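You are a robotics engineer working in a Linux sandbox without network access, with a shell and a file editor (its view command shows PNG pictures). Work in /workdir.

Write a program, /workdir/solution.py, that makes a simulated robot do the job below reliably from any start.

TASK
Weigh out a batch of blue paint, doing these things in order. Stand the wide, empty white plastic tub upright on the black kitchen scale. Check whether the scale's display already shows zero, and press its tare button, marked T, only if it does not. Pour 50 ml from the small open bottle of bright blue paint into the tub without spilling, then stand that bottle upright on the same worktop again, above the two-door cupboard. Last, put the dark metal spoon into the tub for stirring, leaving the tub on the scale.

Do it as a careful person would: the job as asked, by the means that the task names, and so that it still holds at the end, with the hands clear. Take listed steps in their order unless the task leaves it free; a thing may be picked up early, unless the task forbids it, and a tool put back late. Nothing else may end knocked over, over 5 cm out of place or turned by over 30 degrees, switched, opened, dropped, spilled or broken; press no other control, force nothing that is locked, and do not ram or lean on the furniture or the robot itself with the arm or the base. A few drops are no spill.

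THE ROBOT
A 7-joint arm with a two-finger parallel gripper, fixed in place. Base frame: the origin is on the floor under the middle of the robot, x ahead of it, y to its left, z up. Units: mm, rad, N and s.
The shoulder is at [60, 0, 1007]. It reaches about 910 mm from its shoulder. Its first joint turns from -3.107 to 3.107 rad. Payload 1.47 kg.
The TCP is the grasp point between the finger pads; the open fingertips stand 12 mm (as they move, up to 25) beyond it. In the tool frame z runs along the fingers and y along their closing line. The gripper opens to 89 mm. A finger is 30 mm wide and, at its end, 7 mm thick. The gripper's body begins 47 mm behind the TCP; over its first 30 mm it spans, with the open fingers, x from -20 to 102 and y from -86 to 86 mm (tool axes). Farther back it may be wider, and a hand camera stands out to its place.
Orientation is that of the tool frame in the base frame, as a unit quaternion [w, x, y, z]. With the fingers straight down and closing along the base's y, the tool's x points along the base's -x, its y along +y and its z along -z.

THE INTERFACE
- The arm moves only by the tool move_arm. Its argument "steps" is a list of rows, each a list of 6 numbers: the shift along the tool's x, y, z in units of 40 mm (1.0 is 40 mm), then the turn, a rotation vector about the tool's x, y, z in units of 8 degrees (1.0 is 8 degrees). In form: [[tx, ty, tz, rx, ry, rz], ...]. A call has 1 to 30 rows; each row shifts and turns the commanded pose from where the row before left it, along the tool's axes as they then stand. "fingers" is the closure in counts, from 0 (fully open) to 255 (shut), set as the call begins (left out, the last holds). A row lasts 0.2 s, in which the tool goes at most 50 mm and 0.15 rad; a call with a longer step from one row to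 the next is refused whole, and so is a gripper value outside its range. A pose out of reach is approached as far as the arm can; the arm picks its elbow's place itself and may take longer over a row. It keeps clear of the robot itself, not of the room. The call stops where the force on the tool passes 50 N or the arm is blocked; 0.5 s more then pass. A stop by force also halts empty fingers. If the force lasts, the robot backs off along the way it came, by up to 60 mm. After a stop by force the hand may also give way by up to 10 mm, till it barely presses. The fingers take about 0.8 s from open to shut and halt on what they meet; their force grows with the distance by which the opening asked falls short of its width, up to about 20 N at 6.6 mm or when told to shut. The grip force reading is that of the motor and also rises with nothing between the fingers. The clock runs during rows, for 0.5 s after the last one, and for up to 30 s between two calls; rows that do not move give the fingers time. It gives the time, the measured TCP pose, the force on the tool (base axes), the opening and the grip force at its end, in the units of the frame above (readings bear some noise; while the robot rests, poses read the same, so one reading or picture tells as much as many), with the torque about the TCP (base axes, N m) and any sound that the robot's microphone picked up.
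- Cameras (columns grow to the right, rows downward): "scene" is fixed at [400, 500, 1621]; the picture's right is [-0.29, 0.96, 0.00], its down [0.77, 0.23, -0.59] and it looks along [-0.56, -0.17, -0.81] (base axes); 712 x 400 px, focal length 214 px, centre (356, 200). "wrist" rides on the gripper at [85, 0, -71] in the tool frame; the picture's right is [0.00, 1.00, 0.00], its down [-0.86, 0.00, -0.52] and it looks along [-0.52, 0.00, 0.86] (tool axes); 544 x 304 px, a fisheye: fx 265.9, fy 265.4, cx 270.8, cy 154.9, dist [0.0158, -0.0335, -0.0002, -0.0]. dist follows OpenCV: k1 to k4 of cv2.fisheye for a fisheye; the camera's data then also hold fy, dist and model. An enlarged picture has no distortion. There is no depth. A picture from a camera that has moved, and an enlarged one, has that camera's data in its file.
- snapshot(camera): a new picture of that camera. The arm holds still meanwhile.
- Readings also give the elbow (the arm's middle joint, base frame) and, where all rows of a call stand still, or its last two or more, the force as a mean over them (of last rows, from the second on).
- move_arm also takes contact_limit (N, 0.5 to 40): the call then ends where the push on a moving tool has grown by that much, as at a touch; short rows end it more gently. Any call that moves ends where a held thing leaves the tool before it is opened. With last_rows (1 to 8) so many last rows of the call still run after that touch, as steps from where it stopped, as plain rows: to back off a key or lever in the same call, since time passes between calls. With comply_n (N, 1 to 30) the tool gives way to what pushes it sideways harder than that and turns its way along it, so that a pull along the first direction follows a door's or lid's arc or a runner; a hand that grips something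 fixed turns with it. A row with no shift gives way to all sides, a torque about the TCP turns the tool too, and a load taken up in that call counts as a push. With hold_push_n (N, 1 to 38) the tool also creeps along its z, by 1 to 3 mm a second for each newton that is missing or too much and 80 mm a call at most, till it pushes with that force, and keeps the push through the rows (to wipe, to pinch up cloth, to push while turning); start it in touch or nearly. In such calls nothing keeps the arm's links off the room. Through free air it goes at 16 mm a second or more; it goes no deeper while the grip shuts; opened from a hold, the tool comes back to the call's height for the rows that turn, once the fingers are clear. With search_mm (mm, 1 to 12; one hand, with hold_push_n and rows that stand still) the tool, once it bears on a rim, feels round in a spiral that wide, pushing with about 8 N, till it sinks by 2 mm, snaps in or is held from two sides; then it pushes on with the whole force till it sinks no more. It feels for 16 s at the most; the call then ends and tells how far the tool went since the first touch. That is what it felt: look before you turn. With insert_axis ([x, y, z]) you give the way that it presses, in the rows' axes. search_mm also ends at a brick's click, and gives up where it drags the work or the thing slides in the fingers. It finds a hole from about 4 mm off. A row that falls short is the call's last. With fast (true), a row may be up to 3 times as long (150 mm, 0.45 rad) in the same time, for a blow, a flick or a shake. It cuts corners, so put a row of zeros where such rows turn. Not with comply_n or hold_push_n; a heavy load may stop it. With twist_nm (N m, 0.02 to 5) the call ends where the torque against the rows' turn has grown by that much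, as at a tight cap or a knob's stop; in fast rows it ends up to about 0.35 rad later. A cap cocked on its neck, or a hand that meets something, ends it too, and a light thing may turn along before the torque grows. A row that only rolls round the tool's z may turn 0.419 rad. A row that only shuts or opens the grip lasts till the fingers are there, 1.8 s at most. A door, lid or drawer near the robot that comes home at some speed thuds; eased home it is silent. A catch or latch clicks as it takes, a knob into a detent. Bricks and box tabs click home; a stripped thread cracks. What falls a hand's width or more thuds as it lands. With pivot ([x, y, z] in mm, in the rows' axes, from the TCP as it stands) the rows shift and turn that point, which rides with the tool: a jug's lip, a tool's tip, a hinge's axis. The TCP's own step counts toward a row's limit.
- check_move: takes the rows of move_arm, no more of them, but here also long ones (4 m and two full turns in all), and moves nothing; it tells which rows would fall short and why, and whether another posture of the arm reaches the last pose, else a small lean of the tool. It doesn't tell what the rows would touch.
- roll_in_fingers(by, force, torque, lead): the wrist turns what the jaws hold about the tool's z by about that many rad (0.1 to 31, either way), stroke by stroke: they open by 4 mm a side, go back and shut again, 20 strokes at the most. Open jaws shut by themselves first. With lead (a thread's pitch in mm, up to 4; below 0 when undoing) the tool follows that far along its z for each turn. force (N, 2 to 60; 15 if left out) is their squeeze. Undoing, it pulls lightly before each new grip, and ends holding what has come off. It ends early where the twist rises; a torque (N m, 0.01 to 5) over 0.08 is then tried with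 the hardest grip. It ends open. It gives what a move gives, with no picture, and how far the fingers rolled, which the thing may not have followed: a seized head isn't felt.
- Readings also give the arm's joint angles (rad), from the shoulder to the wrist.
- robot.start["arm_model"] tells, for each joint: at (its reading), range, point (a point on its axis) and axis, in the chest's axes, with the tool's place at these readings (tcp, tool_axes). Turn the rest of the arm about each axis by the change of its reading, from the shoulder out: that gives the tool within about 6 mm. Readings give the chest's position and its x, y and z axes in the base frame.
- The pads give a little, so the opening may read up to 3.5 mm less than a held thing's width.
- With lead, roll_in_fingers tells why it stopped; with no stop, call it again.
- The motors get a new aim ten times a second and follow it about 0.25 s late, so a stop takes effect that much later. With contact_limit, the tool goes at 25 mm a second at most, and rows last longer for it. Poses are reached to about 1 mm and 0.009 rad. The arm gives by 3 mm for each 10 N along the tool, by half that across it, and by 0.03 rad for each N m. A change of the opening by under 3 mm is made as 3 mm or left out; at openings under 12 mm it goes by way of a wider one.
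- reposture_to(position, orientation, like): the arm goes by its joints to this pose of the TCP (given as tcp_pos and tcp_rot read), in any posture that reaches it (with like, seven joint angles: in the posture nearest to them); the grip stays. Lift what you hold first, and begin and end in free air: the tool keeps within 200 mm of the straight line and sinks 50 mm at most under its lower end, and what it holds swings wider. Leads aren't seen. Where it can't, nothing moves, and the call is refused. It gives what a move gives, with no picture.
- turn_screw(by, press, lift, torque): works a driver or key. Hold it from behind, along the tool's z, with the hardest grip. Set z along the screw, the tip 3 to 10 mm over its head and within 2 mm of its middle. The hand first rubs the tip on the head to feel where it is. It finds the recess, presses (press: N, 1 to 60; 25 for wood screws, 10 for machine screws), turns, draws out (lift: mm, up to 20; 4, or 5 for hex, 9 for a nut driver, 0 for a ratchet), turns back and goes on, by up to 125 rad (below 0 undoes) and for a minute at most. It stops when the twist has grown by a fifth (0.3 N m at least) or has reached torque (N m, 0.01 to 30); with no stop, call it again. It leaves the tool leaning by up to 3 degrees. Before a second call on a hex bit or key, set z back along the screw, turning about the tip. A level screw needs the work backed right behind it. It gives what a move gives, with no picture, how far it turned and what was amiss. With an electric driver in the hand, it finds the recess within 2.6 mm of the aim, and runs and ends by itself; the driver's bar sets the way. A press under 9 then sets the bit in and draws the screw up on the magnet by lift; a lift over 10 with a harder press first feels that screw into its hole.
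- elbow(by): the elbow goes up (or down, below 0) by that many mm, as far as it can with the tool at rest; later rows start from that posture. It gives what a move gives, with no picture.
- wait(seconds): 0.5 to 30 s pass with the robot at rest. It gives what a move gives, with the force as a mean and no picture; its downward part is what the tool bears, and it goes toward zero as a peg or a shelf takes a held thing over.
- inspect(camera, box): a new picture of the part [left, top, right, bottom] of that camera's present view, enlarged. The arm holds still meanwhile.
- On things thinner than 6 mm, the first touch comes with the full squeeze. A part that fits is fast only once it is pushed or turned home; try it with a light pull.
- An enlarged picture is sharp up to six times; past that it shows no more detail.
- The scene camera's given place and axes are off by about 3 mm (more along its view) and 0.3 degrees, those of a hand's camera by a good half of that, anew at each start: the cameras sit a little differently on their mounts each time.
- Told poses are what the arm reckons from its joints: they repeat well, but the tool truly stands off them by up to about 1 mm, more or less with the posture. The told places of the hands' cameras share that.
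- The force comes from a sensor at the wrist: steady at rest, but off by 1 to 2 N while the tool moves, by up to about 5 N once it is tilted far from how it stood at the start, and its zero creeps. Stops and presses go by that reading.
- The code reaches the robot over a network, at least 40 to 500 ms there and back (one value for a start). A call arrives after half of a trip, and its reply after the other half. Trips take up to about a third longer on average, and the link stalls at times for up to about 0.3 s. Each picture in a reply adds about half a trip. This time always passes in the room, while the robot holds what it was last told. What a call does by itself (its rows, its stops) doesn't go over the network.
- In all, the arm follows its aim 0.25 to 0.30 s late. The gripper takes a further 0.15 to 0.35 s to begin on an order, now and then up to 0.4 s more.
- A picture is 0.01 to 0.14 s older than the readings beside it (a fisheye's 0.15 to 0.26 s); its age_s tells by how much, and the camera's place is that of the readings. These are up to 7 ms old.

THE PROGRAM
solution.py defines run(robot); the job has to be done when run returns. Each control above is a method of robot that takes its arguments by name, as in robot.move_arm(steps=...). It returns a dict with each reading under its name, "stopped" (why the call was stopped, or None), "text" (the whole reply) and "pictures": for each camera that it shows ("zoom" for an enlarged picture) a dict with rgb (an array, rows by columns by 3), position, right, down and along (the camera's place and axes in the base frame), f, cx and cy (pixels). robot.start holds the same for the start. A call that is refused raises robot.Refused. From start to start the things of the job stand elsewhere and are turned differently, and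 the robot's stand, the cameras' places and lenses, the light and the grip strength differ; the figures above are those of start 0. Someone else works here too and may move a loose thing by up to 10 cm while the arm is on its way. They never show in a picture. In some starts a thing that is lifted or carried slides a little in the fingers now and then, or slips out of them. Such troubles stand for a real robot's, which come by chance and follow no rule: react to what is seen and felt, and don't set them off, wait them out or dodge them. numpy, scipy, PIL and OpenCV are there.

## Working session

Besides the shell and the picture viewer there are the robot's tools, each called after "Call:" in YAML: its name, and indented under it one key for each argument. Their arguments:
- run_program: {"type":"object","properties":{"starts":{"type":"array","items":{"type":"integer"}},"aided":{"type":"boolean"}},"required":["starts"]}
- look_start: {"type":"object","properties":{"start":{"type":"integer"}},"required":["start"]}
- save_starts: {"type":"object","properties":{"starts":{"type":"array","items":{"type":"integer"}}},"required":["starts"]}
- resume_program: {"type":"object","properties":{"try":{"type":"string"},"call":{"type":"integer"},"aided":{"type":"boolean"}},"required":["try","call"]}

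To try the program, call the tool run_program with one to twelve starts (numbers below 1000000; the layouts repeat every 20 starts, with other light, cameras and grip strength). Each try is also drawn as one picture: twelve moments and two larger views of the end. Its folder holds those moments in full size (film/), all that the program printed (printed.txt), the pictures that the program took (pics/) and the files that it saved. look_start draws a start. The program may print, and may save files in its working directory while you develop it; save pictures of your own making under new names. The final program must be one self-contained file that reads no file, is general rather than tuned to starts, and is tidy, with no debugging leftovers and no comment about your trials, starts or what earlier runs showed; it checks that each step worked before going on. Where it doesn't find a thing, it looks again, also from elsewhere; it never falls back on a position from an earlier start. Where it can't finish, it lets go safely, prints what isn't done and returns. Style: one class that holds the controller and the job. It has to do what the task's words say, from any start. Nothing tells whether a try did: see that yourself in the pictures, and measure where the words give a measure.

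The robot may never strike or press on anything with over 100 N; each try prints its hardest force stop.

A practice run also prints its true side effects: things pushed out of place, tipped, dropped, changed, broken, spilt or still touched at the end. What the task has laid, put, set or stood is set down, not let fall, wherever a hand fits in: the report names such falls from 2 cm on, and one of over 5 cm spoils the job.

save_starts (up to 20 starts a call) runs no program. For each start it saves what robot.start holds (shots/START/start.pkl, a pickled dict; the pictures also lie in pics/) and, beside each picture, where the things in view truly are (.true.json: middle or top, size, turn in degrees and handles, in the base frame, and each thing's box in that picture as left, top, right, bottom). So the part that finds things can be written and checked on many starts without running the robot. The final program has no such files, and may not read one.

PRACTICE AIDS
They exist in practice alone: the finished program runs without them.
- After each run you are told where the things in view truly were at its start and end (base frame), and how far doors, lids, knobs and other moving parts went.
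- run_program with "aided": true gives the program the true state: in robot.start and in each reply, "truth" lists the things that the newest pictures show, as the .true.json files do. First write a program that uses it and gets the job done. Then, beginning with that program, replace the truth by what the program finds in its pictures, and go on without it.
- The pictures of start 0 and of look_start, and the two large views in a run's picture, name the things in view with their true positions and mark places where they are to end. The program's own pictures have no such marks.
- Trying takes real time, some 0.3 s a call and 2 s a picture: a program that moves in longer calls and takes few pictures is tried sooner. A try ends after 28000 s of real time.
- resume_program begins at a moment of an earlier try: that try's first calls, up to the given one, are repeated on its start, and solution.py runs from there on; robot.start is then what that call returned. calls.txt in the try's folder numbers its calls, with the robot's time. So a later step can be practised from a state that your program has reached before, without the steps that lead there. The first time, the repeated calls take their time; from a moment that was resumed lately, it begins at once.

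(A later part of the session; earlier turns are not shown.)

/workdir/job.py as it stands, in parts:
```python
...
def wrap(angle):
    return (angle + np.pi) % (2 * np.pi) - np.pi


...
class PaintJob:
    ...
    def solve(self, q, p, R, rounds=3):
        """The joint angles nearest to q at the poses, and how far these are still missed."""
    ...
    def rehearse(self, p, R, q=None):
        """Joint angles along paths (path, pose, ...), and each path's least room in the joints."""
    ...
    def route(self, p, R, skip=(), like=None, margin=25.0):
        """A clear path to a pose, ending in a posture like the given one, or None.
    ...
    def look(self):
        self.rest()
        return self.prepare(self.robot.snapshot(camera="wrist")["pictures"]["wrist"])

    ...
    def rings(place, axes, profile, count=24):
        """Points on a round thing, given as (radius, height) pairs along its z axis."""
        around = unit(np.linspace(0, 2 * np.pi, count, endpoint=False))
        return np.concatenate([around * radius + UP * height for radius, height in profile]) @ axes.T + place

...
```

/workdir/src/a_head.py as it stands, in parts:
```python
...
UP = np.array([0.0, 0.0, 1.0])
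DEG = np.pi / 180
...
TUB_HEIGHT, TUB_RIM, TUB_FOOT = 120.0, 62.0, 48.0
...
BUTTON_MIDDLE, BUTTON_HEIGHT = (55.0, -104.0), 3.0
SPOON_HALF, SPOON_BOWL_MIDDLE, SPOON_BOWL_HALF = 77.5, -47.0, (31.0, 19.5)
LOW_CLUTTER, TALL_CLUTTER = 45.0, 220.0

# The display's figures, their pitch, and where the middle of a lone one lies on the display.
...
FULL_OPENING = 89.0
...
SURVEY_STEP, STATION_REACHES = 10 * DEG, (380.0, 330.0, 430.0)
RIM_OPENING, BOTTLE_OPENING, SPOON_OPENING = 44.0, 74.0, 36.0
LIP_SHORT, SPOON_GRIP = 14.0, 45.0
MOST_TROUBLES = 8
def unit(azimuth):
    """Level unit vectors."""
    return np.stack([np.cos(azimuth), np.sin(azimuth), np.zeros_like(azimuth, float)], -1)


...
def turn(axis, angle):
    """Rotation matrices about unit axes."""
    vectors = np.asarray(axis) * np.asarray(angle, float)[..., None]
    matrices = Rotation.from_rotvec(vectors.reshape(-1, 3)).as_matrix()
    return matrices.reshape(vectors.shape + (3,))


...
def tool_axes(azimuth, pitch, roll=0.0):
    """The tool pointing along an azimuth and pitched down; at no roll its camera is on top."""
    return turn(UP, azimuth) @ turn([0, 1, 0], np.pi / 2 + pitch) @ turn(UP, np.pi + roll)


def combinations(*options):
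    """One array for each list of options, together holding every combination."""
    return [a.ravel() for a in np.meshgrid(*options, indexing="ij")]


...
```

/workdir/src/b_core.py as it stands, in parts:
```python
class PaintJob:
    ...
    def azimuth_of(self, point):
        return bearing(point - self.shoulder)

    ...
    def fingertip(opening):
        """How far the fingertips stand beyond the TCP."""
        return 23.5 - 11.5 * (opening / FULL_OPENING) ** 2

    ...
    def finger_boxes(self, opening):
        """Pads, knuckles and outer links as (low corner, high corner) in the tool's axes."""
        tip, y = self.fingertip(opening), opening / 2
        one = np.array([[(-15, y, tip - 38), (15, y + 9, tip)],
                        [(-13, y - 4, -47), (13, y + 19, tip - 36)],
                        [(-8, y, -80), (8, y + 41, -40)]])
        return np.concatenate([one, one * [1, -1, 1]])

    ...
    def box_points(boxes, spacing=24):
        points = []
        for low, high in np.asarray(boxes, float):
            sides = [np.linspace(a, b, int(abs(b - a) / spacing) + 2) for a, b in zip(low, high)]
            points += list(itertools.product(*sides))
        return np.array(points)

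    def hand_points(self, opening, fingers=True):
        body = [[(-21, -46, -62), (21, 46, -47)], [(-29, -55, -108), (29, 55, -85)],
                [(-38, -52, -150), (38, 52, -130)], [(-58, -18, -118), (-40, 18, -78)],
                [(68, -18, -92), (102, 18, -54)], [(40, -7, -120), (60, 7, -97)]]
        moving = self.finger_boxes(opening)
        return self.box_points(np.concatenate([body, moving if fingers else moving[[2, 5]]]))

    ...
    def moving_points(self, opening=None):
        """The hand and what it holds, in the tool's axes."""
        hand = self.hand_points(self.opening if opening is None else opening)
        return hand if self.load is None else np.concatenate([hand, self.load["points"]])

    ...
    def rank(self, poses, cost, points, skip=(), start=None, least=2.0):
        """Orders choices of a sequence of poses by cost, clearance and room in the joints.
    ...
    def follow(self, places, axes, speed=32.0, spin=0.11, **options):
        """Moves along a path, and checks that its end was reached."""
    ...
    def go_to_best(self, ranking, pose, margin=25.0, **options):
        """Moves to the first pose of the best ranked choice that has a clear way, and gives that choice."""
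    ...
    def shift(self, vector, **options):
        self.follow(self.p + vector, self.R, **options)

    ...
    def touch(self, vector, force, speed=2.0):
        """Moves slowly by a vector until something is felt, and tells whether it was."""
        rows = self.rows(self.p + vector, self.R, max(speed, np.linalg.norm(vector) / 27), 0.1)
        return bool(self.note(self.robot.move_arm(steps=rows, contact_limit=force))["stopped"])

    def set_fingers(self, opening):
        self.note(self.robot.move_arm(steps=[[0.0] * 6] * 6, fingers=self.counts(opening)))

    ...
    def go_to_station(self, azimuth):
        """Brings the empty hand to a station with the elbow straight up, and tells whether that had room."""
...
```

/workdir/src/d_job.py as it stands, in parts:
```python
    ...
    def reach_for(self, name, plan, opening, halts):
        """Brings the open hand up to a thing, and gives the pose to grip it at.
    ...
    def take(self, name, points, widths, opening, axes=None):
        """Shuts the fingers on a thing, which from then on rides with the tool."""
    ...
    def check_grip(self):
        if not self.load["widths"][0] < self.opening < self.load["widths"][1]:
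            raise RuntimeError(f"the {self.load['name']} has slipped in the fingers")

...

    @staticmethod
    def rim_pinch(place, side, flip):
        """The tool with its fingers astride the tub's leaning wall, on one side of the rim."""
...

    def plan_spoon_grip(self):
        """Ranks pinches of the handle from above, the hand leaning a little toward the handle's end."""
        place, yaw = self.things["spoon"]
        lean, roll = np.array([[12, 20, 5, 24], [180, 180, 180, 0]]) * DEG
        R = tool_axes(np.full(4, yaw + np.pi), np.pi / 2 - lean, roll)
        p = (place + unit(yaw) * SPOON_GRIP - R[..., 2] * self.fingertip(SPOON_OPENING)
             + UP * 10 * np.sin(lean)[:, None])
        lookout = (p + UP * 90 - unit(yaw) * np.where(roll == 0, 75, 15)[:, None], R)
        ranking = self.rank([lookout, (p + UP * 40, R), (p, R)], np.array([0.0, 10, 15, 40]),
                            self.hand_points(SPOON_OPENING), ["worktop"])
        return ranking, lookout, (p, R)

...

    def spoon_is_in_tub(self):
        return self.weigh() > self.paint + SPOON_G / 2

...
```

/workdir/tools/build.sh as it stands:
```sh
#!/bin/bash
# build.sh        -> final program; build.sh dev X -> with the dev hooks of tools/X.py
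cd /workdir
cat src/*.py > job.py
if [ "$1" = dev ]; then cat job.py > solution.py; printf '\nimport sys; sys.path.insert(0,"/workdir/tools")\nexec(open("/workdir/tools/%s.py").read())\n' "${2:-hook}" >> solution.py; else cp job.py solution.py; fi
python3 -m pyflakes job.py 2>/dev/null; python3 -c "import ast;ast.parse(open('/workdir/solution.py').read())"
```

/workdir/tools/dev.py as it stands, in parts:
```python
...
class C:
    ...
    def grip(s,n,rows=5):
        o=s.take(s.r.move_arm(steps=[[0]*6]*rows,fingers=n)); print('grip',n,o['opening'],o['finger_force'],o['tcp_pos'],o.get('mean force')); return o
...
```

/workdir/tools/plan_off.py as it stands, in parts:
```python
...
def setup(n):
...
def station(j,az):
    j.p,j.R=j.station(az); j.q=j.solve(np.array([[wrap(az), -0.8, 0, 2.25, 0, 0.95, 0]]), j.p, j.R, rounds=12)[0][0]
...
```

Call:
run_program:
  starts: [21,24,26,35]
  aided: true

```text
start 21: the program ran to its end; ended at 159 s after 77 calls; force stops 0; side effects: spoon is still touched; picture: runs/018_start21/film.png
truly, at the start (base frame, mm): rinse tub middle [202.0, 395.0, 930.0], turned 38.0 degrees; kitchen scale pan top [287.0, 615.0, 888.0], turned -45.0 degrees; kitchen scale tare button middle [252.0, 503.0, 889.0], slid to -0.0 (shut 0.0, open 2.0); cyan paint bottle middle [475.0, 102.0, 930.0], turned 103.0 degrees; paint cupboard worktop top [480.0, 450.0, 870.0], turned -45.0 degrees; old spoon middle [647.0, 108.0, 873.0], turned -83.0 degrees
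truly, at the end (base frame, mm): rinse tub middle [202.0, 395.0, 930.0], turned 38.0 degrees; kitchen scale pan top [287.0, 615.0, 888.0], turned -45.0 degrees; cyan paint bottle middle [475.0, 102.0, 930.0], turned 103.0 degrees; paint cupboard worktop top [480.0, 450.0, 870.0], turned -45.0 degrees; old spoon middle [317.0, 625.0, 1103.0], turned 15.0 degrees; kitchen scale middle [274.0, 602.0, 879.0], turned -45.0 degrees; white nozzle tip middle [571.0, 518.0, 1077.0], turned -45.0 degrees; white nozzle cap middle [571.0, 518.0, 1053.0], turned -45.0 degrees; white squeeze bottle middle [571.0, 518.0, 955.0], turned -45.0 degrees; mixing cup middle [106.0, 799.0, 917.0], turned 45.0 degrees; mixing cup middle [148.0, 926.0, 917.0], turned 45.0 degrees; white bottle cap middle [699.0, 475.0, 1015.0], turned -45.0 degrees
truly, parts that move: kitchen scale tare button slides from 0 (shut) to 2 (open) mm: -0 at the start, -0 to -0 on the way, -0 at the end

start 24: the program ran to its end; ended at 106 s after 58 calls; force stops 0; side effects: none; picture: runs/018_start24/film.png
truly, at the start (base frame, mm): rinse tub middle [513.0, 181.0, 930.0], turned 116.0 degrees; kitchen scale pan top [405.0, 356.0, 888.0], turned -45.0 degrees; kitchen scale tare button middle [370.0, 244.0, 889.0], slid to -0.0 (shut 0.0, open 2.0); cyan paint bottle middle [689.0, 66.0, 930.0], turned 34.0 degrees; paint cupboard worktop top [445.0, 344.0, 870.0], turned -45.0 degrees; old spoon middle [548.0, -70.0, 873.0], turned -68.0 degrees; kitchen scale middle [392.0, 344.0, 879.0], turned -45.0 degrees; white nozzle cap middle [689.0, 259.0, 1053.0], turned -45.0 degrees
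truly, at the end (base frame, mm): rinse tub middle [513.0, 181.0, 930.0], turned 116.0 degrees; kitchen scale pan top [405.0, 356.0, 888.0], turned -45.0 degrees; kitchen scale tare button middle [370.0, 244.0, 889.0], slid to -0.0 (shut 0.0, open 2.0); cyan paint bottle middle [689.0, 66.0, 930.0], turned 34.0 degrees; paint cupboard worktop top [445.0, 344.0, 870.0], turned -45.0 degrees; old spoon middle [584.0, 312.0, 873.0], turned 9.0 degrees; kitchen scale middle [392.0, 344.0, 879.0], turned -45.0 degrees; white nozzle tip middle [689.0, 259.0, 1077.0], turned -45.0 degrees; white nozzle cap middle [689.0, 259.0, 1053.0], turned -45.0 degrees; white squeeze bottle middle [689.0, 259.0, 955.0], turned -45.0 degrees; cyan bottle cap middle [672.0, 177.0, 885.0], turned 45.0 degrees; white bottle cap middle [816.0, 216.0, 1015.0], turned -45.0 degrees
truly, parts that move: kitchen scale tare button slides from 0 (shut) to 2 (open) mm: -0 at the start, -0 to -0 on the way, -0 at the end; right paint cupboard door turns from 0 (shut) to 108 (open) degrees: 0 at the start, 0 to 0 on the way, 0 at the end

start 26: the program ran to its end; ended at 137 s after 67 calls; force stops 0; side effects: spoon is still touched; picture: runs/018_start26/film.png
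truly, at the start (base frame, mm): rinse tub middle [309.0, 517.0, 930.0], turned 13.0 degrees; kitchen scale pan top [173.0, 659.0, 888.0], turned -45.0 degrees; kitchen scale tare button middle [138.0, 547.0, 889.0], slid to -0.0 (shut 0.0, open 2.0); cyan paint bottle middle [257.0, 312.0, 930.0], turned -67.0 degrees; paint cupboard worktop top [445.0, 415.0, 870.0], turned -45.0 degrees; old spoon middle [541.0, 191.0, 873.0], turned -24.0 degrees; white nozzle tip middle [457.0, 561.0, 1077.0], turned -45.0 degrees; white nozzle cap middle [457.0, 561.0, 1053.0], turned -45.0 degrees; white bottle cap middle [584.0, 519.0, 1015.0], turned -45.0 degrees; white squeeze bottle middle [457.0, 561.0, 955.0], turned -45.0 degrees
truly, at the end (base frame, mm): rinse tub middle [309.0, 517.0, 930.0], turned 13.0 degrees; cyan paint bottle middle [257.0, 312.0, 930.0], turned -67.0 degrees; paint cupboard worktop top [445.0, 415.0, 870.0], turned -45.0 degrees; old spoon middle [194.0, 667.0, 1105.0], turned 33.0 degrees; kitchen scale middle [160.0, 646.0, 879.0], turned -45.0 degrees; mixing cup middle [71.0, 764.0, 917.0], turned 45.0 degrees; white nozzle tip middle [457.0, 561.0, 1077.0], turned -45.0 degrees; white nozzle cap middle [457.0, 561.0, 1053.0], turned -45.0 degrees; mixing cup middle [113.0, 891.0, 917.0], turned 45.0 degrees; mixing cup middle [-42.0, 707.0, 917.0], turned 45.0 degrees; white squeeze bottle middle [457.0, 561.0, 955.0], turned -45.0 degrees; white bottle cap middle [584.0, 519.0, 1015.0], turned -45.0 degrees
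truly, parts that move: kitchen scale tare button slides from 0 (shut) to 2 (open) mm: -0 at the start, -0 to -0 on the way, -0 at the end

start 35: the program ran to its end; ended at 103 s after 55 calls; force stops 0; side effects: none; picture: runs/018_start35/film.png
truly, at the start (base frame, mm): rinse tub middle [307.0, 393.0, 930.0], turned 124.0 degrees; kitchen scale pan top [194.0, 638.0, 888.0], turned -45.0 degrees; kitchen scale tare button middle [159.0, 525.0, 889.0], slid to -0.0 (shut 0.0, open 2.0); cyan paint bottle middle [364.0, 575.0, 930.0], turned 90.0 degrees; paint cupboard worktop top [445.0, 415.0, 870.0], turned -45.0 degrees; old spoon middle [473.0, 158.0, 873.0], turned -130.0 degrees
truly, at the end (base frame, mm): rinse tub middle [307.0, 393.0, 930.0], turned 124.0 degrees; kitchen scale pan top [194.0, 638.0, 888.0], turned -45.0 degrees; cyan paint bottle middle [364.0, 575.0, 930.0], turned 90.0 degrees; paint cupboard worktop top [445.0, 415.0, 870.0], turned -45.0 degrees; old spoon middle [471.0, 252.0, 873.0], turned -80.0 degrees; white nozzle cap middle [478.0, 540.0, 1053.0], turned -45.0 degrees; cyan bottle cap middle [672.0, 247.0, 885.0], turned 45.0 degrees; white bottle cap middle [605.0, 498.0, 1015.0], turned -45.0 degrees; white squeeze bottle middle [478.0, 540.0, 955.0], turned -45.0 degrees; white paint bottle middle [605.0, 498.0, 945.0], turned -45.0 degrees
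truly, parts that move: kitchen scale tare button slides from 0 (shut) to 2 (open) mm: -0 at the start, -0 to -0 on the way, -0 at the end; right paint cupboard door turns from 0 (shut) to 108 (open) degrees: 0 at the start, 0 to 0 on the way, 0 at the end
```

```bash
cd /workdir; for s in 21 24 26 35; do echo "## $s"; awk '/FIND spoon 1/{p=1} p' runs/018_start$s/log.txt | grep -v SHOT | sed 's/ F \[.*q \[[^]]*\]//' | cut -c1-130; done; python3 - <<'E'
import cv2,numpy as np
ims=[cv2.imread(f'/workdir/runs/018_start{s}/grip.png') for s in (21,24,26,35)]
cv2.imwrite('/workdir/view/grips.png',cv2.resize(np.vstack(ims),None,fx=.85,fy=.85))
E
```

```text
## 21
FIND spoon 12 [0.92] [652.  107.2 870. ] err [ 5.  -0.8] yaw -2.0 tilt 4
== take_spoon  call 37 t 56.7 10:43:37
  #38 t71.1 RP  [434.1, 68.0, 1229.9] op 88.8  
  #39 t73.9 6 {'fingers': 152} [434.2, 67.7, 1229.9] op 36.4  
  #41 t79.2 21  [655.8, 74.0, 984.0] op 36.4  
FIND spoon 1 [0.8] [646.6 106.4 870. ] err [-0.4 -1.6] yaw 0.0 tilt 4
  #44 t84.1 8  [653.5, 48.8, 932.1] op 36.4  
FIND spoon 1 [0.78] [646.6 105.4 870. ] err [-0.4 -2.6] yaw 0.0 tilt 4
  #47 t88.6 4  [652.3, 56.9, 907.0] op 36.4  
  #48 t91.2 14 {'contact_limit': 3} [652.9, 56.7, 897.2] op 36.4 STOP stopped in row 9: the force on the tool changed by as much a
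  #49 t92.4 2  [652.7, 56.9, 899.3] op 36.4  
  #50 t95.0 6 {'fingers': 255} [652.7, 56.9, 899.2] op 13.2  
  #51 t97.5 9  [653.1, 56.9, 939.4] op 13.2  
  #53 t100.9 10  [607.8, 183.1, 990.8] op 13.2  
  #55 t104.4 12  [527.0, 332.9, 1047.1] op 13.2  
  #57 t107.9 12  [431.4, 485.4, 1103.6] op 13.2  
  #59 t111.4 12  [315.1, 623.0, 1162.6] op 13.2  
  #61 t118.5 30  [636.2, 115.9, 965.7] op 13.2  
  #62 t120.3 5  [654.0, 55.8, 942.6] op 13.2  
  #64 t127.4 30  [369.9, 562.9, 1133.8] op 13.2  
  #65 t129.4 6  [314.0, 623.5, 1160.3] op 13.2  
  #67 t136.6 30  [639.2, 118.5, 964.7] op 13.2  
  #68 t138.3 5  [657.3, 58.3, 939.5] op 13.2  
  #70 t145.5 30  [373.7, 564.7, 1136.5] op 13.2  
  #71 t147.4 6  [318.9, 625.8, 1163.0] op 13.2  
END t 158.5
## 24
FIND spoon 1 [0.81] [548.3 -71.8 870. ] err [ 0.3 -1.8] yaw 0.0 tilt 4
  #34 t56.0 8  [569.7, -125.2, 932.4] op 36.5  
FIND spoon 1 [0.8] [548.3 -72.  870. ] err [ 0.3 -2. ] yaw 0.0 tilt 4
  #37 t59.9 4  [566.7, -117.3, 907.4] op 36.5  
  #38 t62.4 14 {'contact_limit': 3} [566.5, -117.3, 897.1] op 36.5 STOP stopped in row 9: the force on the tool changed by as much
  #39 t63.4 2  [566.7, -117.2, 899.3] op 36.5  
  #40 t65.8 6 {'fingers': 255} [566.7, -117.2, 899.3] op 13.2  
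  #41 t68.2 9  [566.7, -117.3, 939.2] op 13.2  
  #43 t70.0 2  [559.3, -107.4, 945.0] op 13.2  
  #45 t73.2 12  [468.7, 38.4, 1019.0] op 13.2  
  #47 t76.6 13  [426.1, 215.1, 1099.0] op 13.2  
  #49 t79.6 11  [431.0, 354.9, 1159.4] op 13.2  
  #51 t86.2 29  [567.5, -119.3, 941.4] op 13.2  
  #53 t92.8 29  [432.7, 356.0, 1161.9] op 13.2  
  #55 t99.5 29  [565.8, -119.3, 940.8] op 13.2  
  #57 t105.3 29  [431.6, 321.5, 1145.4] op 0.0 STOP stopped in row 26: the held thing left the tool; the commanded pose is now the
TROUBLE the arm was stopped: stopped in row 26: the held thing left the tool; the commanded pose is now the measured one
END t 105.3
## 26
FIND spoon 10 [0.92] [539.4 191.7 870. ] err [-1.6  0.7] yaw -1.0 tilt 4
== take_spoon  call 30 t 35.7 10:43:06
  #31 t50.4 RP  [412.8, 140.5, 1230.1] op 89.0  
  #32 t53.1 6 {'fingers': 152} [412.7, 140.8, 1230.1] op 35.8  
  #34 t57.0 15  [571.0, 178.0, 983.3] op 35.8  
FIND spoon 1 [0.74] [542.6 191.7 870. ] err [1.6 0.7] yaw -1.0 tilt 4
  #37 t61.5 8  [594.3, 166.9, 932.4] op 35.8  
FIND spoon 1 [0.73] [536.  193.9 870. ] err [-5.   2.9] yaw 0.0 tilt 4
  #40 t65.5 4  [587.9, 171.0, 906.7] op 35.8  
  #41 t67.9 14 {'contact_limit': 3} [588.4, 171.4, 897.5] op 35.8 STOP stopped in row 9: the force on the tool changed by as much 
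  #42 t69.0 2  [588.5, 171.3, 899.6] op 35.8  
  #43 t71.4 6 {'fingers': 255} [587.6, 171.1, 899.3] op 13.1  
  #44 t73.8 9  [587.9, 171.2, 939.4] op 13.1  
  #46 t77.3 11  [579.2, 193.9, 1084.2] op 13.1  
  #48 t80.5 12  [484.0, 351.2, 1110.0] op 13.1  
  #50 t84.2 14  [348.7, 521.6, 1136.4] op 13.1  
  #52 t87.6 13  [196.4, 670.1, 1161.0] op 13.1  
  #54 t94.4 30  [583.4, 183.4, 1085.6] op 13.1  
  #55 t96.9 9  [589.1, 169.4, 942.9] op 13.1  
  #57 t103.7 30  [307.9, 566.5, 1143.7] op 13.1  
  #58 t106.2 9  [196.8, 671.3, 1161.2] op 13.1  
  #60 t113.8 30  [582.8, 183.6, 1081.3] op 13.1  
  #61 t117.1 9  [587.3, 170.6, 938.8] op 13.1  
  #63 t123.9 30  [307.0, 565.4, 1144.3] op 13.1  
  #64 t126.4 9  [195.6, 669.9, 1161.5] op 13.1  
END t 137.2
## 35
FIND spoon 1 [0.83] [473.2 159.6 870. ] err [0.2 1.6] yaw 0.0 tilt 4
  #34 t61.7 8  [436.0, 114.8, 931.7] op 35.6  
FIND spoon 1 [0.72] [473.2 159.6 870. ] err [0.2 1.6] yaw 0.0 tilt 4
  #37 t65.9 4  [440.7, 121.9, 907.5] op 35.6  
  #38 t68.4 14 {'contact_limit': 3} [441.6, 121.6, 896.8] op 35.6 STOP stopped in row 9: the force on the tool changed by as much 
  #39 t69.5 2  [441.4, 121.6, 899.0] op 35.6  
  #40 t72.0 6 {'fingers': 255} [441.4, 121.7, 898.9] op 13.2  
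  #41 t74.5 9  [441.4, 121.7, 938.8] op 13.2  
  #43 t77.6 9  [441.5, 121.0, 1067.1] op 13.2  
  #45 t81.4 14  [448.7, 294.0, 1107.7] op 13.2  
  #47 t85.3 15  [366.4, 495.0, 1136.0] op 13.2  
  #49 t88.9 13  [224.2, 640.7, 1161.7] op 13.2  
  #51 t95.9 30  [448.6, 148.4, 1082.2] op 12.8  
  #52 t98.6 10  [442.7, 122.8, 938.0] op 12.8  
  #54 t102.7 30  [454.9, 245.1, 1098.3] op 0.0 STOP stopped in row 16: the held thing left the tool; the commanded pose is now the
TROUBLE the arm was stopped: stopped in row 16: the held thing left the tool; the commanded pose is now the measured one
END t 102.7
```

View /workdir/view/grips.png

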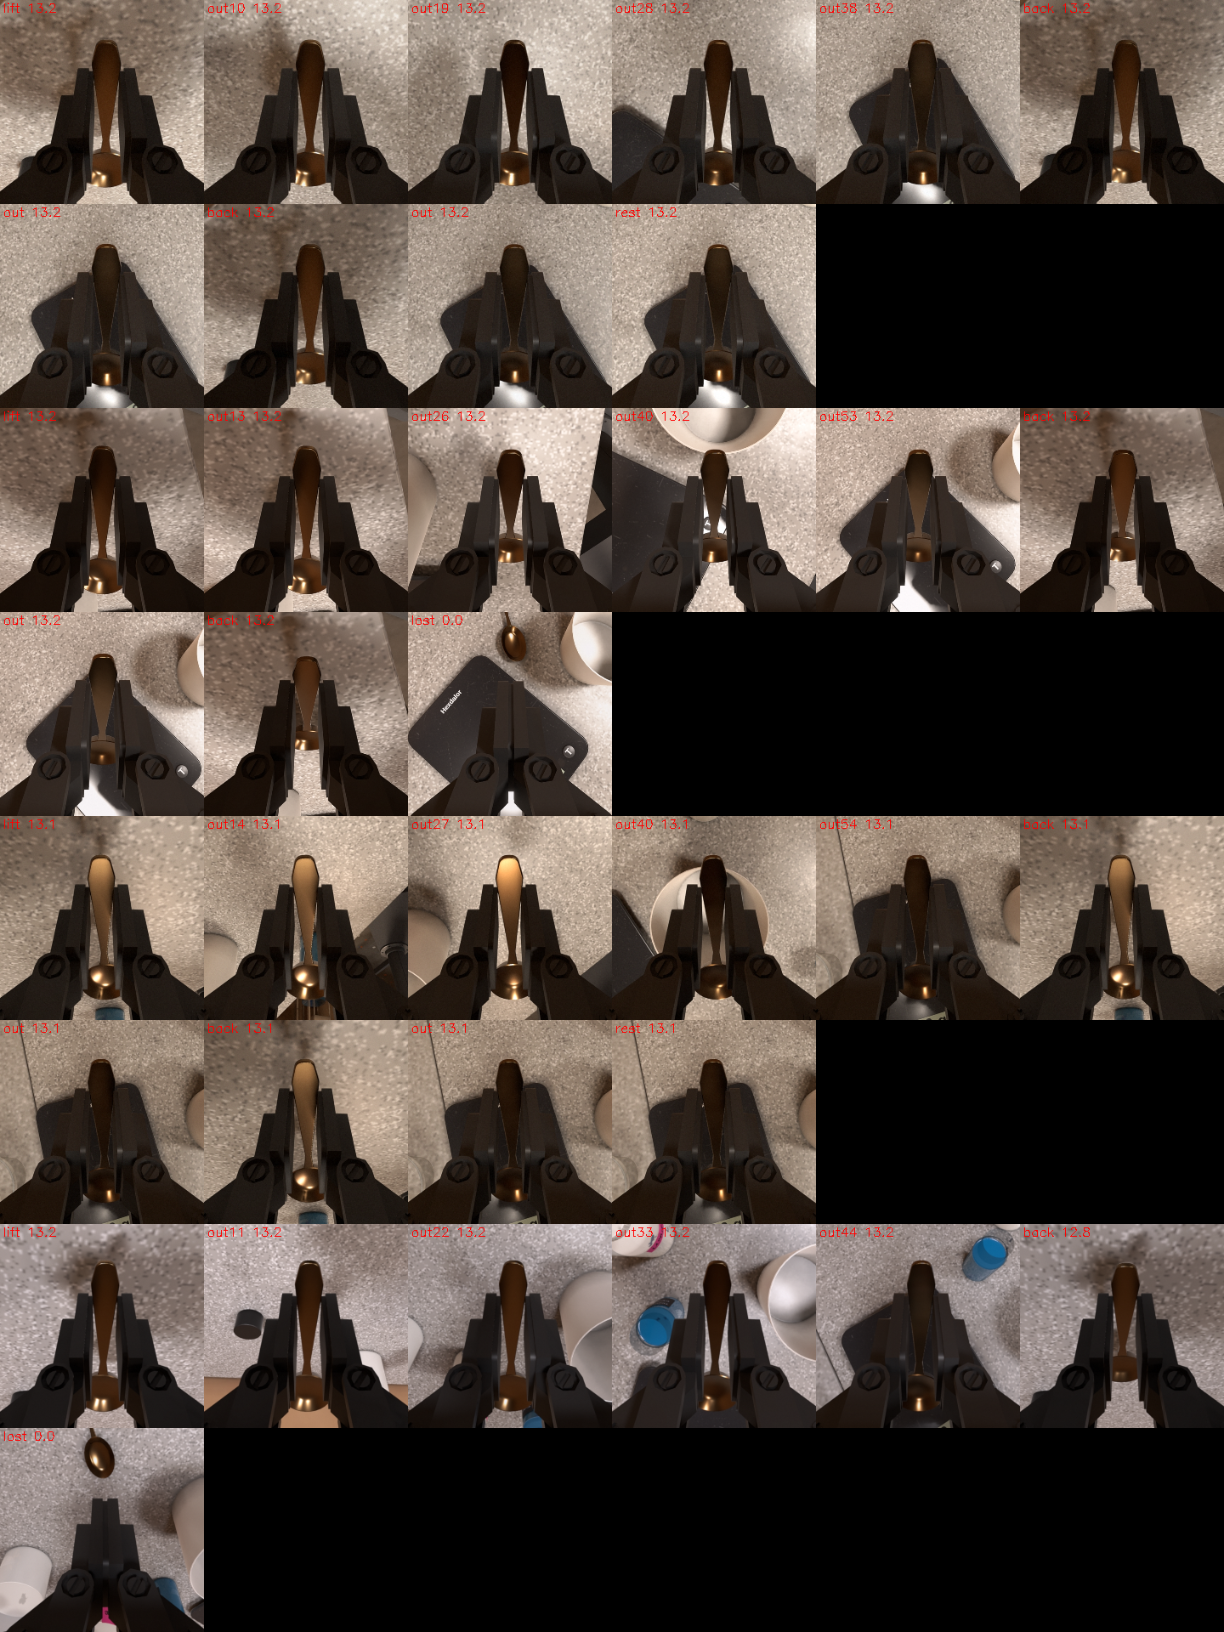

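```bash
cd /workdir && python3 - <<'E'
s=open('src/b_core.py').read()
s=s.replace("return 23.5 - 11.5 * (opening / FULL_OPENING) ** 2","return 25 - 13 * (abs(opening - 10) / (FULL_OPENING - 10)) ** 2.2")
a=s.index('    def hand_points('); b=s.index('    @staticmethod\n    def beside_or_above')
s=s[:a]+'''    def hand_boxes(self, opening):
        body = [[(-21, -46, -62), (21, 46, -47)], [(-29, -55, -108), (29, 55, -85)],
                [(-38, -52, -150), (38, 52, -130)], [(-58, -18, -118), (-40, 18, -78)],
                [(68, -18, -92), (102, 18, -54)], [(40, -7, -120), (60, 7, -97)]]
        return np.concatenate([body, self.finger_boxes(opening)])

    def hand_points(self, opening):
        return self.box_points(self.hand_boxes(opening))

    def hand_gaps(self, p, R, opening, points):
        """For poses of the tool, how far the hand stays from some points."""
        boxes, points = self.hand_boxes(opening), ((points - p[:, None]) @ R)[..., None, :]
        outside = np.maximum(boxes.min(1) - points, points - boxes.max(1)).clip(0)
        return np.linalg.norm(outside, axis=-1).min((1, 2))

'''+s[b:]
open('src/b_core.py','w').write(s)

s=open('src/d_job.py').read()
a=s.index('    def plan_spoon_grip('); b=s.index('    def spoon_is_in_tub(')
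s=s[:a]+'''    def plan_spoon_release(self, load, start=None):
        """Ranks ways to stand the spoon steeply in the tub, bowl first: ranking, poses at the bottom."""
        tub = self.things["tub"][0]
        handle, slope = combinations(np.arange(0, 360, 15) * DEG, [54 * DEG, 64 * DEG])
        R = turn(UP, handle) @ turn([0, -1, 0], slope) @ load["axes"].T
        p = tub - unit(handle) * 24 + UP * 5 - R @ (load["foot"] + load["axes"] @ SPOON_TIP)
        wall = self.rings(tub, np.eye(3), [(TUB_RIM, TUB_HEIGHT - down) for down in (0, 20, 40)], 48)
        gap = self.hand_gaps(p, R, SPOON_OPENING, wall)
        cost = np.where(gap > 9, 600 / gap.clip(1, 25), np.inf)
        poses = [(p + UP * (TUB_HEIGHT + 35), R), (p, R)]
        return self.rank(poses, cost, self.hand_points(SPOON_OPENING), ["tub"], start), (p, R)

    def spoon_hanging(self, load, slope):
        """The tool with the spoon raised by its handle to a slope, the bowl just clear of where it lay."""
        p, R = load["home"]
        tip = load["foot"] + load["axes"] @ SPOON_TIP
        raised = R @ load["axes"] @ turn([0, -1, 0], slope) @ load["axes"].T
        along = R @ load["axes"][:, 0]
        return p + R @ tip + UP * 25 + along * 70 * np.sin(slope)[..., None] - raised @ tip, raised

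    def plan_spoon_grip(self):
        """Ranks pinches of the handle, together with the release that each allows.

        Near its neck the handle stands highest, and comes deepest between the pads.
        """
        place, yaw = self.things["spoon"]
        pinch, lean = combinations([18, 32, 46, 58], np.array([-12, 0, 10, 20, 30, 40, 50]) * DEG)
        R = tool_axes(np.full(len(lean), yaw + np.pi), np.pi / 2 - lean, np.where(lean < 25 * DEG, np.pi, 0))
        corner = unit(yaw) * np.cos(lean)[:, None] - UP * np.abs(np.sin(lean))[:, None]
        p = place + unit(yaw) * pinch[:, None] - R[..., 2] * self.fingertip(SPOON_OPENING) - corner * 15
        lookout = (place - R[..., 2] * 125 - R[..., 0] * 12, R)
        grips = self.rank([lookout, (p - R[..., 2] * 40, R), (p, R)], 3.0 * pinch + 100 * (lean < 0),
                          self.hand_points(SPOON_OPENING), ["worktop"])
        ranking = []
        for cost, choice, first, last in grips:
            load = {"foot": (place - p[choice]) @ R[choice], "axes": R[choice].T @ turn(UP, yaw)}
            releases = self.plan_spoon_release(load, (p[choice] + UP * 40, R[choice], last))[0] if len(ranking) < 4 else []
            if releases:
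                ranking.append((cost + releases[0][0], choice, first, last))
        return sorted(ranking, key=lambda entry: entry[0]), lookout, (p, R)

    def take_spoon(self):
        """Pinches the spoon, and raises it to hang steeply, so that the handle's wide end wedges in the fingers."""
        self.go_to_station(self.azimuth_of(self.things["spoon"][0] if "spoon" in self.things else self.p))
        p, R = self.reach_for("spoon", self.plan_spoon_grip, SPOON_OPENING, [40])
        self.follow(p + UP * 10, R, speed=10)
        if not self.touch(-UP * 18, 2.5):
            raise RuntimeError("the fingers did not meet the worktop beside the spoon")
        place, yaw = self.things["spoon"]
        axes = turn(UP, yaw)
        outline = self.box_points([[(-SPOON_HALF, -20, 0), (-15, 20, 12)], [(-15, 0, 4), (SPOON_HALF, 0, 4)]])
        self.take("spoon", outline @ axes.T + place, (1.5, 18), SPOON_OPENING, self.R.T @ axes)
        self.shift(UP * 20, speed=8)
        self.check_grip()
        slope = np.array([80, 60, 40, 20, 0]) * DEG
        hanging = self.spoon_hanging(self.load, slope)
        self.go_to_best(self.rank([hanging], -150 * slope, self.moving_points(), ["worktop"]), hanging, margin=12, speed=18)

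    def stand_spoon_in_tub(self):
        """Lowers the spoon until it touches the tub's bottom, and lets it lean on the wall."""
        ranking, (p, R) = self.plan_spoon_release(self.load)
        choice = self.go_to_best(ranking, (p + UP * (TUB_HEIGHT + 35), R), speed=24)
        self.check_grip()
        self.follow(p[choice] + UP * 45, R[choice], speed=10, contact_limit=3)
        self.touch(-UP * 52, 2)
        self.load = None
        self.set_fingers(SPOON_OPENING)
        self.shift(UP * 130, speed=12)

'''+s[b:]
open('src/d_job.py','w').write(s)
s=open('src/a_head.py').read()
s=s.replace("RIM_OPENING, BOTTLE_OPENING, SPOON_OPENING = 44.0, 74.0, 36.0\nLIP_SHORT, SPOON_GRIP = 14.0, 45.0","RIM_OPENING, BOTTLE_OPENING, SPOON_OPENING = 44.0, 74.0, 28.0\nLIP_SHORT = 14.0")
s=s.replace("SPOON_HALF, SPOON_BOWL_MIDDLE, SPOON_BOWL_HALF = 77.5, -47.0, (31.0, 19.5)\n","SPOON_HALF, SPOON_BOWL_MIDDLE, SPOON_BOWL_HALF = 77.5, -47.0, (31.0, 19.5)\nSPOON_TIP = (-SPOON_HALF, 0.0, 9.0)\n")
open('src/a_head.py','w').write(s)
E
tools/build.sh; cat tools/plan_off.py; cat tools/data.py
```

```text
from off import *
import job
def setup(n):
    run=(glob.glob(f'runs/009_start{n}')+glob.glob(f'runs/010_start{n}'))[0]
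    j=mk(run); T=json.load(open(run+'/truth.json'))
    for t in json.load(open(f'shots/{n%20}/pics/000_scene.true.json'))['things']: T.setdefault(t['name'],t)
    N={'tub':'rinse tub','scale':'kitchen scale pan','bottle':'cyan paint bottle','spoon':'old spoon'}
    for k,v in N.items():
        p=pos(T[v]); 
        if k!='scale': p[2]=870
        j.things[k]=(p,T[v]['yaw']*DEG if k in('scale','spoon') else 0.)
    pts=j.grid(pos(T['paint cupboard worktop']),870,700,2.); tall=np.zeros(pts.shape[:2],bool); low=tall.copy()
    for k,t in T.items():
        if 'centre' in t and 'size' in t and 850<t.get('foot_top_z',[0])[0]<880 and k not in N.values() and 'scale' not in k:
            m=np.linalg.norm(pts[...,:2]-pos(t)[:2],axis=2)<min(t['size'][:2])/2+5
            if t['foot_top_z'][1]>980: tall|=m
            else: low|=m
    j.clutter=dict(corner=pts[0,0,:2],pitch=2.,inset=np.full(tall.shape,100.),gaps=[(h,2*(ndimage.distance_transform_edt(~m)-ndimage.distance_transform_edt(m))) for h,m in((220,tall),(45,low)) if m.any()])
    return j
def station(j,az):
    j.p,j.R=j.station(az); j.q=j.solve(np.array([[wrap(az), -0.8, 0, 2.25, 0, 0.95, 0]]), j.p, j.R, rounds=12)[0][0]
if __name__=='__main__':
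  for n in [n for n in range(20,40) if n!=28]:
    j=setup(n); j.things['tub']=(j.things['scale'][0],0.); j.opening=74
    station(j,j.azimuth_of(j.things['bottle'][0])); t=time.time()
    rk,look,(p,R)=j.plan_bottle_grip()
    if not rk: print(n,'NONE'); continue
    c,i,q0,q1=rk[0]; place=j.things.pop('bottle')[0]; h=bearing(R[i][:,2])
    load={"foot": (place - p[i]) @ R[i], "axes": R[i].T @ turn(UP, h),"points": (j.bottle_points(place) - p[i]) @ R[i]}
    pr,ways=j.plan_pour(load,(p[i]+UP*40,R[i],q1)); k=pr[0][1]; w=[o[k] for o in ways]
    P=[j.pour_pose(load,w,a*DEG) for a in (0,20,40,58,74,90)]
    m=[j.display_margin(a[None],b[None],49,[load['points']])[0] for a,b in P[3:]]
    g=j.clearance(np.array([[a for a,b in P]]),np.array([[b for a,b in P]]),np.r_[j.hand_points(49),load['points']])[0]
    print(n,'grips',len(rk),'cost %.0f head %.0f pitch %.0f q7 %.1f'%(c,wrap(h-j.azimuth_of(place))/DEG,np.arcsin(-R[i][2,2])/DEG,q1[6]),'| pours',len(pr),'cost %.0f toward %.0f side %.0f extra %d'%(pr[0][0],wrap(w[0]-j.things['scale'][1]-np.pi/2)/DEG,w[1]/DEG,w[2]),np.round(m),'gap %.0f'%g,pr[0][3].round(1),'%.1fs'%(time.time()-t))
from off import *
N={'tub':'rinse tub','scale':'kitchen scale pan','bottle':'cyan paint bottle','spoon':'old spoon'}
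def truth_of(run):
    n=int(run.split('start')[-1])%20+20
    T=json.load(open((glob.glob(f'runs/009_start{n}')+glob.glob(f'runs/010_start{n}'))[0]+'/truth.json'))
    for t in json.load(open(f'shots/{n%20}/pics/000_scene.true.json'))['things']: T.setdefault(t['name'],t)
    return T
def files(run): return sorted(glob.glob(run+'/pics/*_wrist.png'))[1:]
def meta(f): return json.load(open(f[:-4]+'.json'))
def first_sweep(run):
    j=mk(run); V=[]; seen=set()
    for f in files(run):
        d=meta(f)
        if d['position'][2]<1330: break
        a=round(j.azimuth_of(np.array(d['position']))/DEG)
        if a in seen or (V and abs(np.hypot(*(np.array(d['position'])-j.shoulder)[:2])-r0)>20): break
        r0=np.hypot(*(np.array(d['position'])-j.shoulder)[:2]); seen.add(a); V.append((a,view(j,f)))
    return j,[v for a,v in sorted(V,key=lambda x:x[0])],truth_of(run)
SW=[r for r in sorted(glob.glob('runs/011_*')+glob.glob('runs/012_*')+glob.glob('runs/014_*')+glob.glob('runs/017_*')) if r not in('runs/011_start32',)]
class Offline:
    class Refused(Exception): pass
    def check_move(s,steps): return {'text':''}
def state(pat,k=0):
    f=sorted(glob.glob(pat),key=lambda f:int(f[:-4].split('_')[-1]))[k]; j=PaintJob(Fake(int(f.split('start')[1].split('/')[0]))); j.__dict__.update(pickle.load(open(f,'rb'))[0]); j.robot=Offline(); return j
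def draw(j,paths=()):
    c=j.clutter; im=np.full(c['inset'].shape+(3,),60,np.uint8); im[c['inset']>0]=170
    for top,g in c['gaps']: im[g<=0]=(0,0,255) if top>100 else (0,200,0)
    px=lambda p: tuple(int(x) for x in (np.array(p)[:2]-c['corner'])/c['pitch'])
    for k,(p,y) in j.things.items():
        if k=='scale': cv2.polylines(im,[np.array([px(j.on_scale(a)) for a in((-85,-128),(85,-128),(85,92),(-85,92))])],True,(0,0,0),1)
        elif k=='spoon': cv2.line(im,px(p-unit(y)*77),px(p+unit(y)*77),(0,90,160),2); cv2.circle(im,px(p-unit(y)*47),9,(0,90,160),-1)
        else: cv2.circle(im,px(p),31 if k=='tub' else 12,(255,255,255) if k=='tub' else (255,100,0),1)
    for q in j.moving_points()@j.R.T+j.p: cv2.circle(im,px(q),0,(255,0,255),-1)
    for P in paths: cv2.polylines(im,[np.array([px(a) for a in P])],False,(0,255,255),1)
    cv2.circle(im,px(j.shoulder),5,(255,255,0),-1)
    return im,px
```

```bash
cd /workdir && cat > /tmp/t11.py <<'E'
from plan_off import *
def test(j,tag):
    j.opening=28; j.load=None
    station(j,j.azimuth_of(j.things['spoon'][0])); t=time.time()
    rk,look,(p,R)=j.plan_spoon_grip()
    place,yaw=j.things['spoon']; head='%s r%.0f yaw%4.0f'%(tag,np.linalg.norm((place-j.shoulder)[:2]),wrap(yaw-j.azimuth_of(place))/DEG)
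    if not rk: print(head,'NONE'); return
    t1=time.time()-t
    c,i,q0,q1=rk[0]; pinch, lean = combinations([18, 32, 46, 58], np.array([-12, 0, 10, 20, 30, 40, 50]))
    way=j.route(look[0][i],look[1][i],like=q0)
    j.p,j.R,j.q=p[i],R[i],q1; axes=turn(UP,yaw)
    outline = j.box_points([[(-SPOON_HALF, -20, 0), (-15, 20, 12)], [(-15, 0, 4), (SPOON_HALF, 0, 4)]])@axes.T+place
    j.load={'name':'spoon','points':(outline-j.p)@j.R,'foot':(place-j.p)@j.R,'axes':j.R.T@axes,'home':(j.p,j.R)}; j.opening=8
    j.p=j.p+UP*20; j.q=j.solve(j.q[None],j.p,j.R)[0][0]
    slope = np.array([80, 60, 40, 20, 0]) * DEG
    h=j.spoon_hanging(j.load,slope); r2=j.rank([h],-150*slope,j.moving_points(),['worktop'])
    for _,k,q,_ in r2:
        w=j.route(h[0][k],h[1][k],like=q,margin=12)
        if w: break
    else: print(head,'NO HANG'); return
    j.q=j.rehearse(w[0][None],w[1][None])[0][0,-1]; j.p,j.R=h[0][k],h[1][k]
    r3,(P,A)=j.plan_spoon_release(j.load)
    if not r3: print(head,'pinch',pinch[i],'lean',lean[i],'hang %.0f'%(slope[k]/DEG),'NO RELEASE'); return
    for n,(_,m,q,_) in enumerate(r3[:8]):
        w2=j.route(P[m]+UP*155,A[m],like=q)
        if w2: break
    tub=j.things['tub'][0]; wall = j.rings(tub, np.eye(3), [(TUB_RIM, TUB_HEIGHT - down) for down in (0, 20, 40)], 48)
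    print(head,'n',len(rk),'pinch',pinch[i],'lean',lean[i],'way',way is not None,'hang %.0f top %.0f'%(slope[k]/DEG,w[0][:,2].max()-870),'rel',len(r3),n,'slope',[54,64][m%2],'gap %.0f'%j.hand_gaps(P[[m]],A[[m]],28,wall)[0],'top %.0f'%(w2[0][:,2].max()-870) if w2 else None,'%.1fs'%t1)
if __name__=='__main__':
  for n in [n for n in range(20,40) if n!=28]:
    j=setup(n); j.things['tub']=(j.things['scale'][0],0.); test(j,n)
E
./py /tmp/t11.py
```

```text
20 r495 yaw-116 n 4 pinch 18 lean 50 way True hang 40 top 115 rel 3 0 slope 64 gap 25 top 280 0.6s
21 r597 yaw -93 n 4 pinch 32 lean 30 way True hang 80 top 145 rel 4 0 slope 64 gap 19 top 284 0.5s
22 r424 yaw  17 n 4 pinch 32 lean 20 way True hang 60 top 133 rel 9 0 slope 54 gap 11 top 273 0.6s
23 r517 yaw 172 n 4 pinch 32 lean 30 way True hang 60 top 138 rel 7 0 slope 64 gap 19 top 284 0.6s
24 r493 yaw -60 n 4 pinch 32 lean 20 way True hang 80 top 140 rel 17 0 slope 54 gap 11 top 280 0.7s
25 r644 yaw  13 NONE
26 r518 yaw -46 n 4 pinch 32 lean 20 way True hang 80 top 140 rel 8 0 slope 54 gap 11 top 273 0.6s
27 r393 yaw -38 n 4 pinch 32 lean 20 way True hang 60 top 133 rel 18 0 slope 54 gap 11 top 273 0.7s
29 r500 yaw-146 n 4 pinch 18 lean 40 way True hang 80 top 136 rel 10 1 slope 64 gap 17 top 276 0.6s
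30 r382 yaw-108 n 4 pinch 32 lean 30 way True hang 80 top 145 rel 3 0 slope 64 gap 19 top 285 0.7s
31 r520 yaw-117 n 4 pinch 32 lean 30 way True hang 80 top 145 rel 2 0 slope 64 gap 19 top 284 0.7s
32 r530 yaw -67 n 4 pinch 32 lean 30 way True hang 80 top 145 rel 5 0 slope 64 gap 19 top 284 0.6s
33 r396 yaw  11 n 4 pinch 32 lean 20 way True hang 60 top 133 rel 7 0 slope 54 gap 11 top 273 0.5s
34 r639 yaw  43 NONE
35 r442 yaw-151 n 4 pinch 32 lean 20 way True hang 20 top 87 rel 10 0 slope 54 gap 11 top 273 0.6s
36 r532 yaw  95 n 4 pinch 32 lean 30 way True hang 80 top 145 rel 5 0 slope 64 gap 19 top 284 0.6s
37 r565 yaw  34 n 3 pinch 32 lean 20 way True hang 80 top 140 rel 11 0 slope 54 gap 11 top 273 0.6s
38 r468 yaw 179 n 4 pinch 32 lean 30 way True hang 60 top 138 rel 12 0 slope 64 gap 19 top 284 0.7s
39 r539 yaw  27 n 4 pinch 32 lean 20 way True hang 80 top 140 rel 14 0 slope 54 gap 11 top 280 0.7s
```

```bash
cd /workdir && cat > /tmp/t12.py <<'E'
from plan_off import *
j=setup(25); tub=j.things['scale'][0]; j.things['tub']=(tub,0.)
place,yaw=j.things['spoon']
wall = j.rings(tub, np.eye(3), [(TUB_RIM, TUB_HEIGHT - down) for down in (0, 20, 40)], 48)
for slope,off,up in ((45,24,5),(45,30,5),(54,24,5),(54,12,5),(54,30,5),(64,24,5),(64,10,5),(45,24,20),(54,12,20)):
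  print('slope',slope,'off',off,'up',up)
  for pinch in (18,32,46,58):
    lean=np.array([-20,-12, 0, 10, 20, 30, 40, 50]) * DEG
    R = tool_axes(np.full(len(lean), yaw + np.pi), np.pi / 2 - lean, np.where(lean < 25 * DEG, np.pi, 0))
    corner = unit(yaw) * np.cos(lean)[:, None] - UP * np.abs(np.sin(lean))[:, None]
    p = place + unit(yaw) * pinch - R[..., 2] * j.fingertip(SPOON_OPENING) - corner * 15
    o=[]
    for a,b in zip(p,R):
        load = {"foot": (place - a) @ b, "axes": b.T @ turn(UP, yaw)}
        A = turn([0, -1, 0], slope*DEG) @ load["axes"].T
        P = tub - unit(0.) * off + UP * up - A @ (load["foot"] + load["axes"] @ SPOON_TIP)
        o.append(j.hand_gaps(P[None],A[None],28,wall)[0])
    print('  ',pinch,np.round(o))
station(j,j.azimuth_of(place))
for n in (25,34):
  j=setup(n); place,yaw=j.things['spoon']; station(j,j.azimuth_of(place))
  pinch, lean = combinations([32, 58], np.array([-12, 0, 10, 20]) * DEG)
  R = tool_axes(np.full(len(lean), yaw + np.pi), np.pi / 2 - lean, np.where(lean < 25 * DEG, np.pi, 0))
  corner = unit(yaw) * np.cos(lean)[:, None] - UP * np.abs(np.sin(lean))[:, None]
  p = place + unit(yaw) * pinch[:, None] - R[..., 2] * j.fingertip(SPOON_OPENING) - corner * 15
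  for poses in ([(p,R)],[(p-R[...,2]*40,R)],[(place - R[..., 2] * 125 - R[..., 0] * 12, R)],[(place - R[..., 2] * 95 , R)]):
    print(n,[(int(pinch[c]),round(lean[c]/DEG),round(l[3],2)) for _,c,_,l in j.rank(poses,0*lean,j.hand_points(28),['worktop'])])
E
./py /tmp/t12.py
```

```text
slope 45 off 24 up 5
   18 [0. 0. 0. 0. 5. 0. 7. 1.]
   32 [0. 0. 0. 0. 1. 1. 0. 0.]
   46 [0. 0. 0. 0. 0. 0. 0. 0.]
   58 [0. 0. 0. 0. 0. 0. 0. 0.]
slope 45 off 30 up 5
   18 [0. 0. 0. 0. 6. 0. 9. 5.]
   32 [0. 0. 2. 0. 5. 4. 4. 0.]
   46 [0. 0. 0. 1. 1. 0. 0. 0.]
   58 [0. 0. 0. 0. 0. 0. 0. 0.]
slope 54 off 24 up 5
   18 [ 0.  0.  0.  0.  5.  8. 12. 14.]
   32 [ 0.  0.  0.  4. 11.  5. 12.  9.]
   46 [0. 0. 2. 2. 2. 2. 2. 2.]
   58 [0. 0. 0. 3. 1. 1. 0. 0.]
slope 54 off 12 up 5
   18 [0. 0. 0. 3. 3. 0. 6. 5.]
   32 [0. 0. 0. 0. 5. 0. 1. 1.]
   46 [0. 0. 0. 0. 0. 0. 0. 0.]
   58 [0. 0. 0. 0. 0. 0. 0. 0.]
slope 54 off 30 up 5
   18 [ 0.  0.  0.  0.  2.  8. 14. 19.]
   32 [ 0.  0.  0.  3. 10.  7. 17. 13.]
   46 [0. 0. 3. 7. 7. 7. 7. 7.]
   58 [0. 3. 0. 7. 6. 5. 3. 1.]
slope 64 off 24 up 5
   18 [ 0.  0.  0.  0.  0.  6. 17. 25.]
   32 [ 0.  0.  0.  0.  6. 19. 22. 23.]
   46 [ 0.  0.  0.  6. 19. 16. 19. 19.]
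   58 [ 0.  0.  4. 13. 13. 13. 13. 13.]
slope 64 off 10 up 5
   18 [ 0.  0.  0.  0.  1.  9.  8. 17.]
   32 [ 0.  0.  0.  0. 10.  5. 11. 11.]
   46 [0. 0. 3. 5. 9. 8. 8. 7.]
   58 [0. 0. 0. 2. 2. 2. 3. 3.]
slope 45 off 24 up 20
   18 [0. 0. 3. 7. 8. 8. 7. 2.]
   32 [0. 0. 0. 3. 2. 1. 1. 0.]
   46 [0. 0. 0. 0. 0. 0. 0. 0.]
   58 [0. 0. 0. 0. 0. 0. 0. 0.]
slope 54 off 12 up 20
   18 [0. 0. 1. 4. 9. 7. 8. 6.]
   32 [0. 0. 0. 1. 2. 2. 2. 1.]
   46 [0. 0. 0. 0. 0. 0. 0. 0.]
   58 [0. 0. 0. 0. 0. 0. 1. 3.]
25 [(32, -12, np.float64(1.56)), (58, -12, np.float64(1.41)), (32, 0, np.float64(1.19)), (58, 0, np.float64(0.95))]
25 [(32, -12, np.float64(1.55)), (58, -12, np.float64(1.4)), (32, 0, np.float64(1.1)), (58, 0, np.float64(0.83))]
25 [(32, -12, np.float64(1.65)), (32, 0, np.float64(1.15)), (58, -12, np.float64(1.65)), (58, 0, np.float64(1.15))]
25 [(32, -12, np.float64(1.62)), (32, 0, np.float64(1.15)), (58, -12, np.float64(1.62)), (58, 0, np.float64(1.15))]
34 [(32, -12, np.float64(1.52)), (32, 0, np.float64(1.25)), (58, -12, np.float64(1.41)), (58, 0, np.float64(1.09)), (32, 10, np.float64(0.9))]
34 [(32, -12, np.float64(1.49)), (32, 0, np.float64(1.17)), (58, -12, np.float64(1.39)), (58, 0, np.float64(1.0)), (32, 10, np.float64(0.64))]
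34 [(32, -12, np.float64(1.54)), (32, 0, np.float64(1.17)), (58, -12, np.float64(1.54)), (58, 0, np.float64(1.17))]
34 [(32, -12, np.float64(1.53)), (32, 0, np.float64(1.19)), (58, -12, np.float64(1.53)), (58, 0, np.float64(1.19)), (32, 10, np.float64(0.65)), (58, 10, np.float64(0.65))]
```

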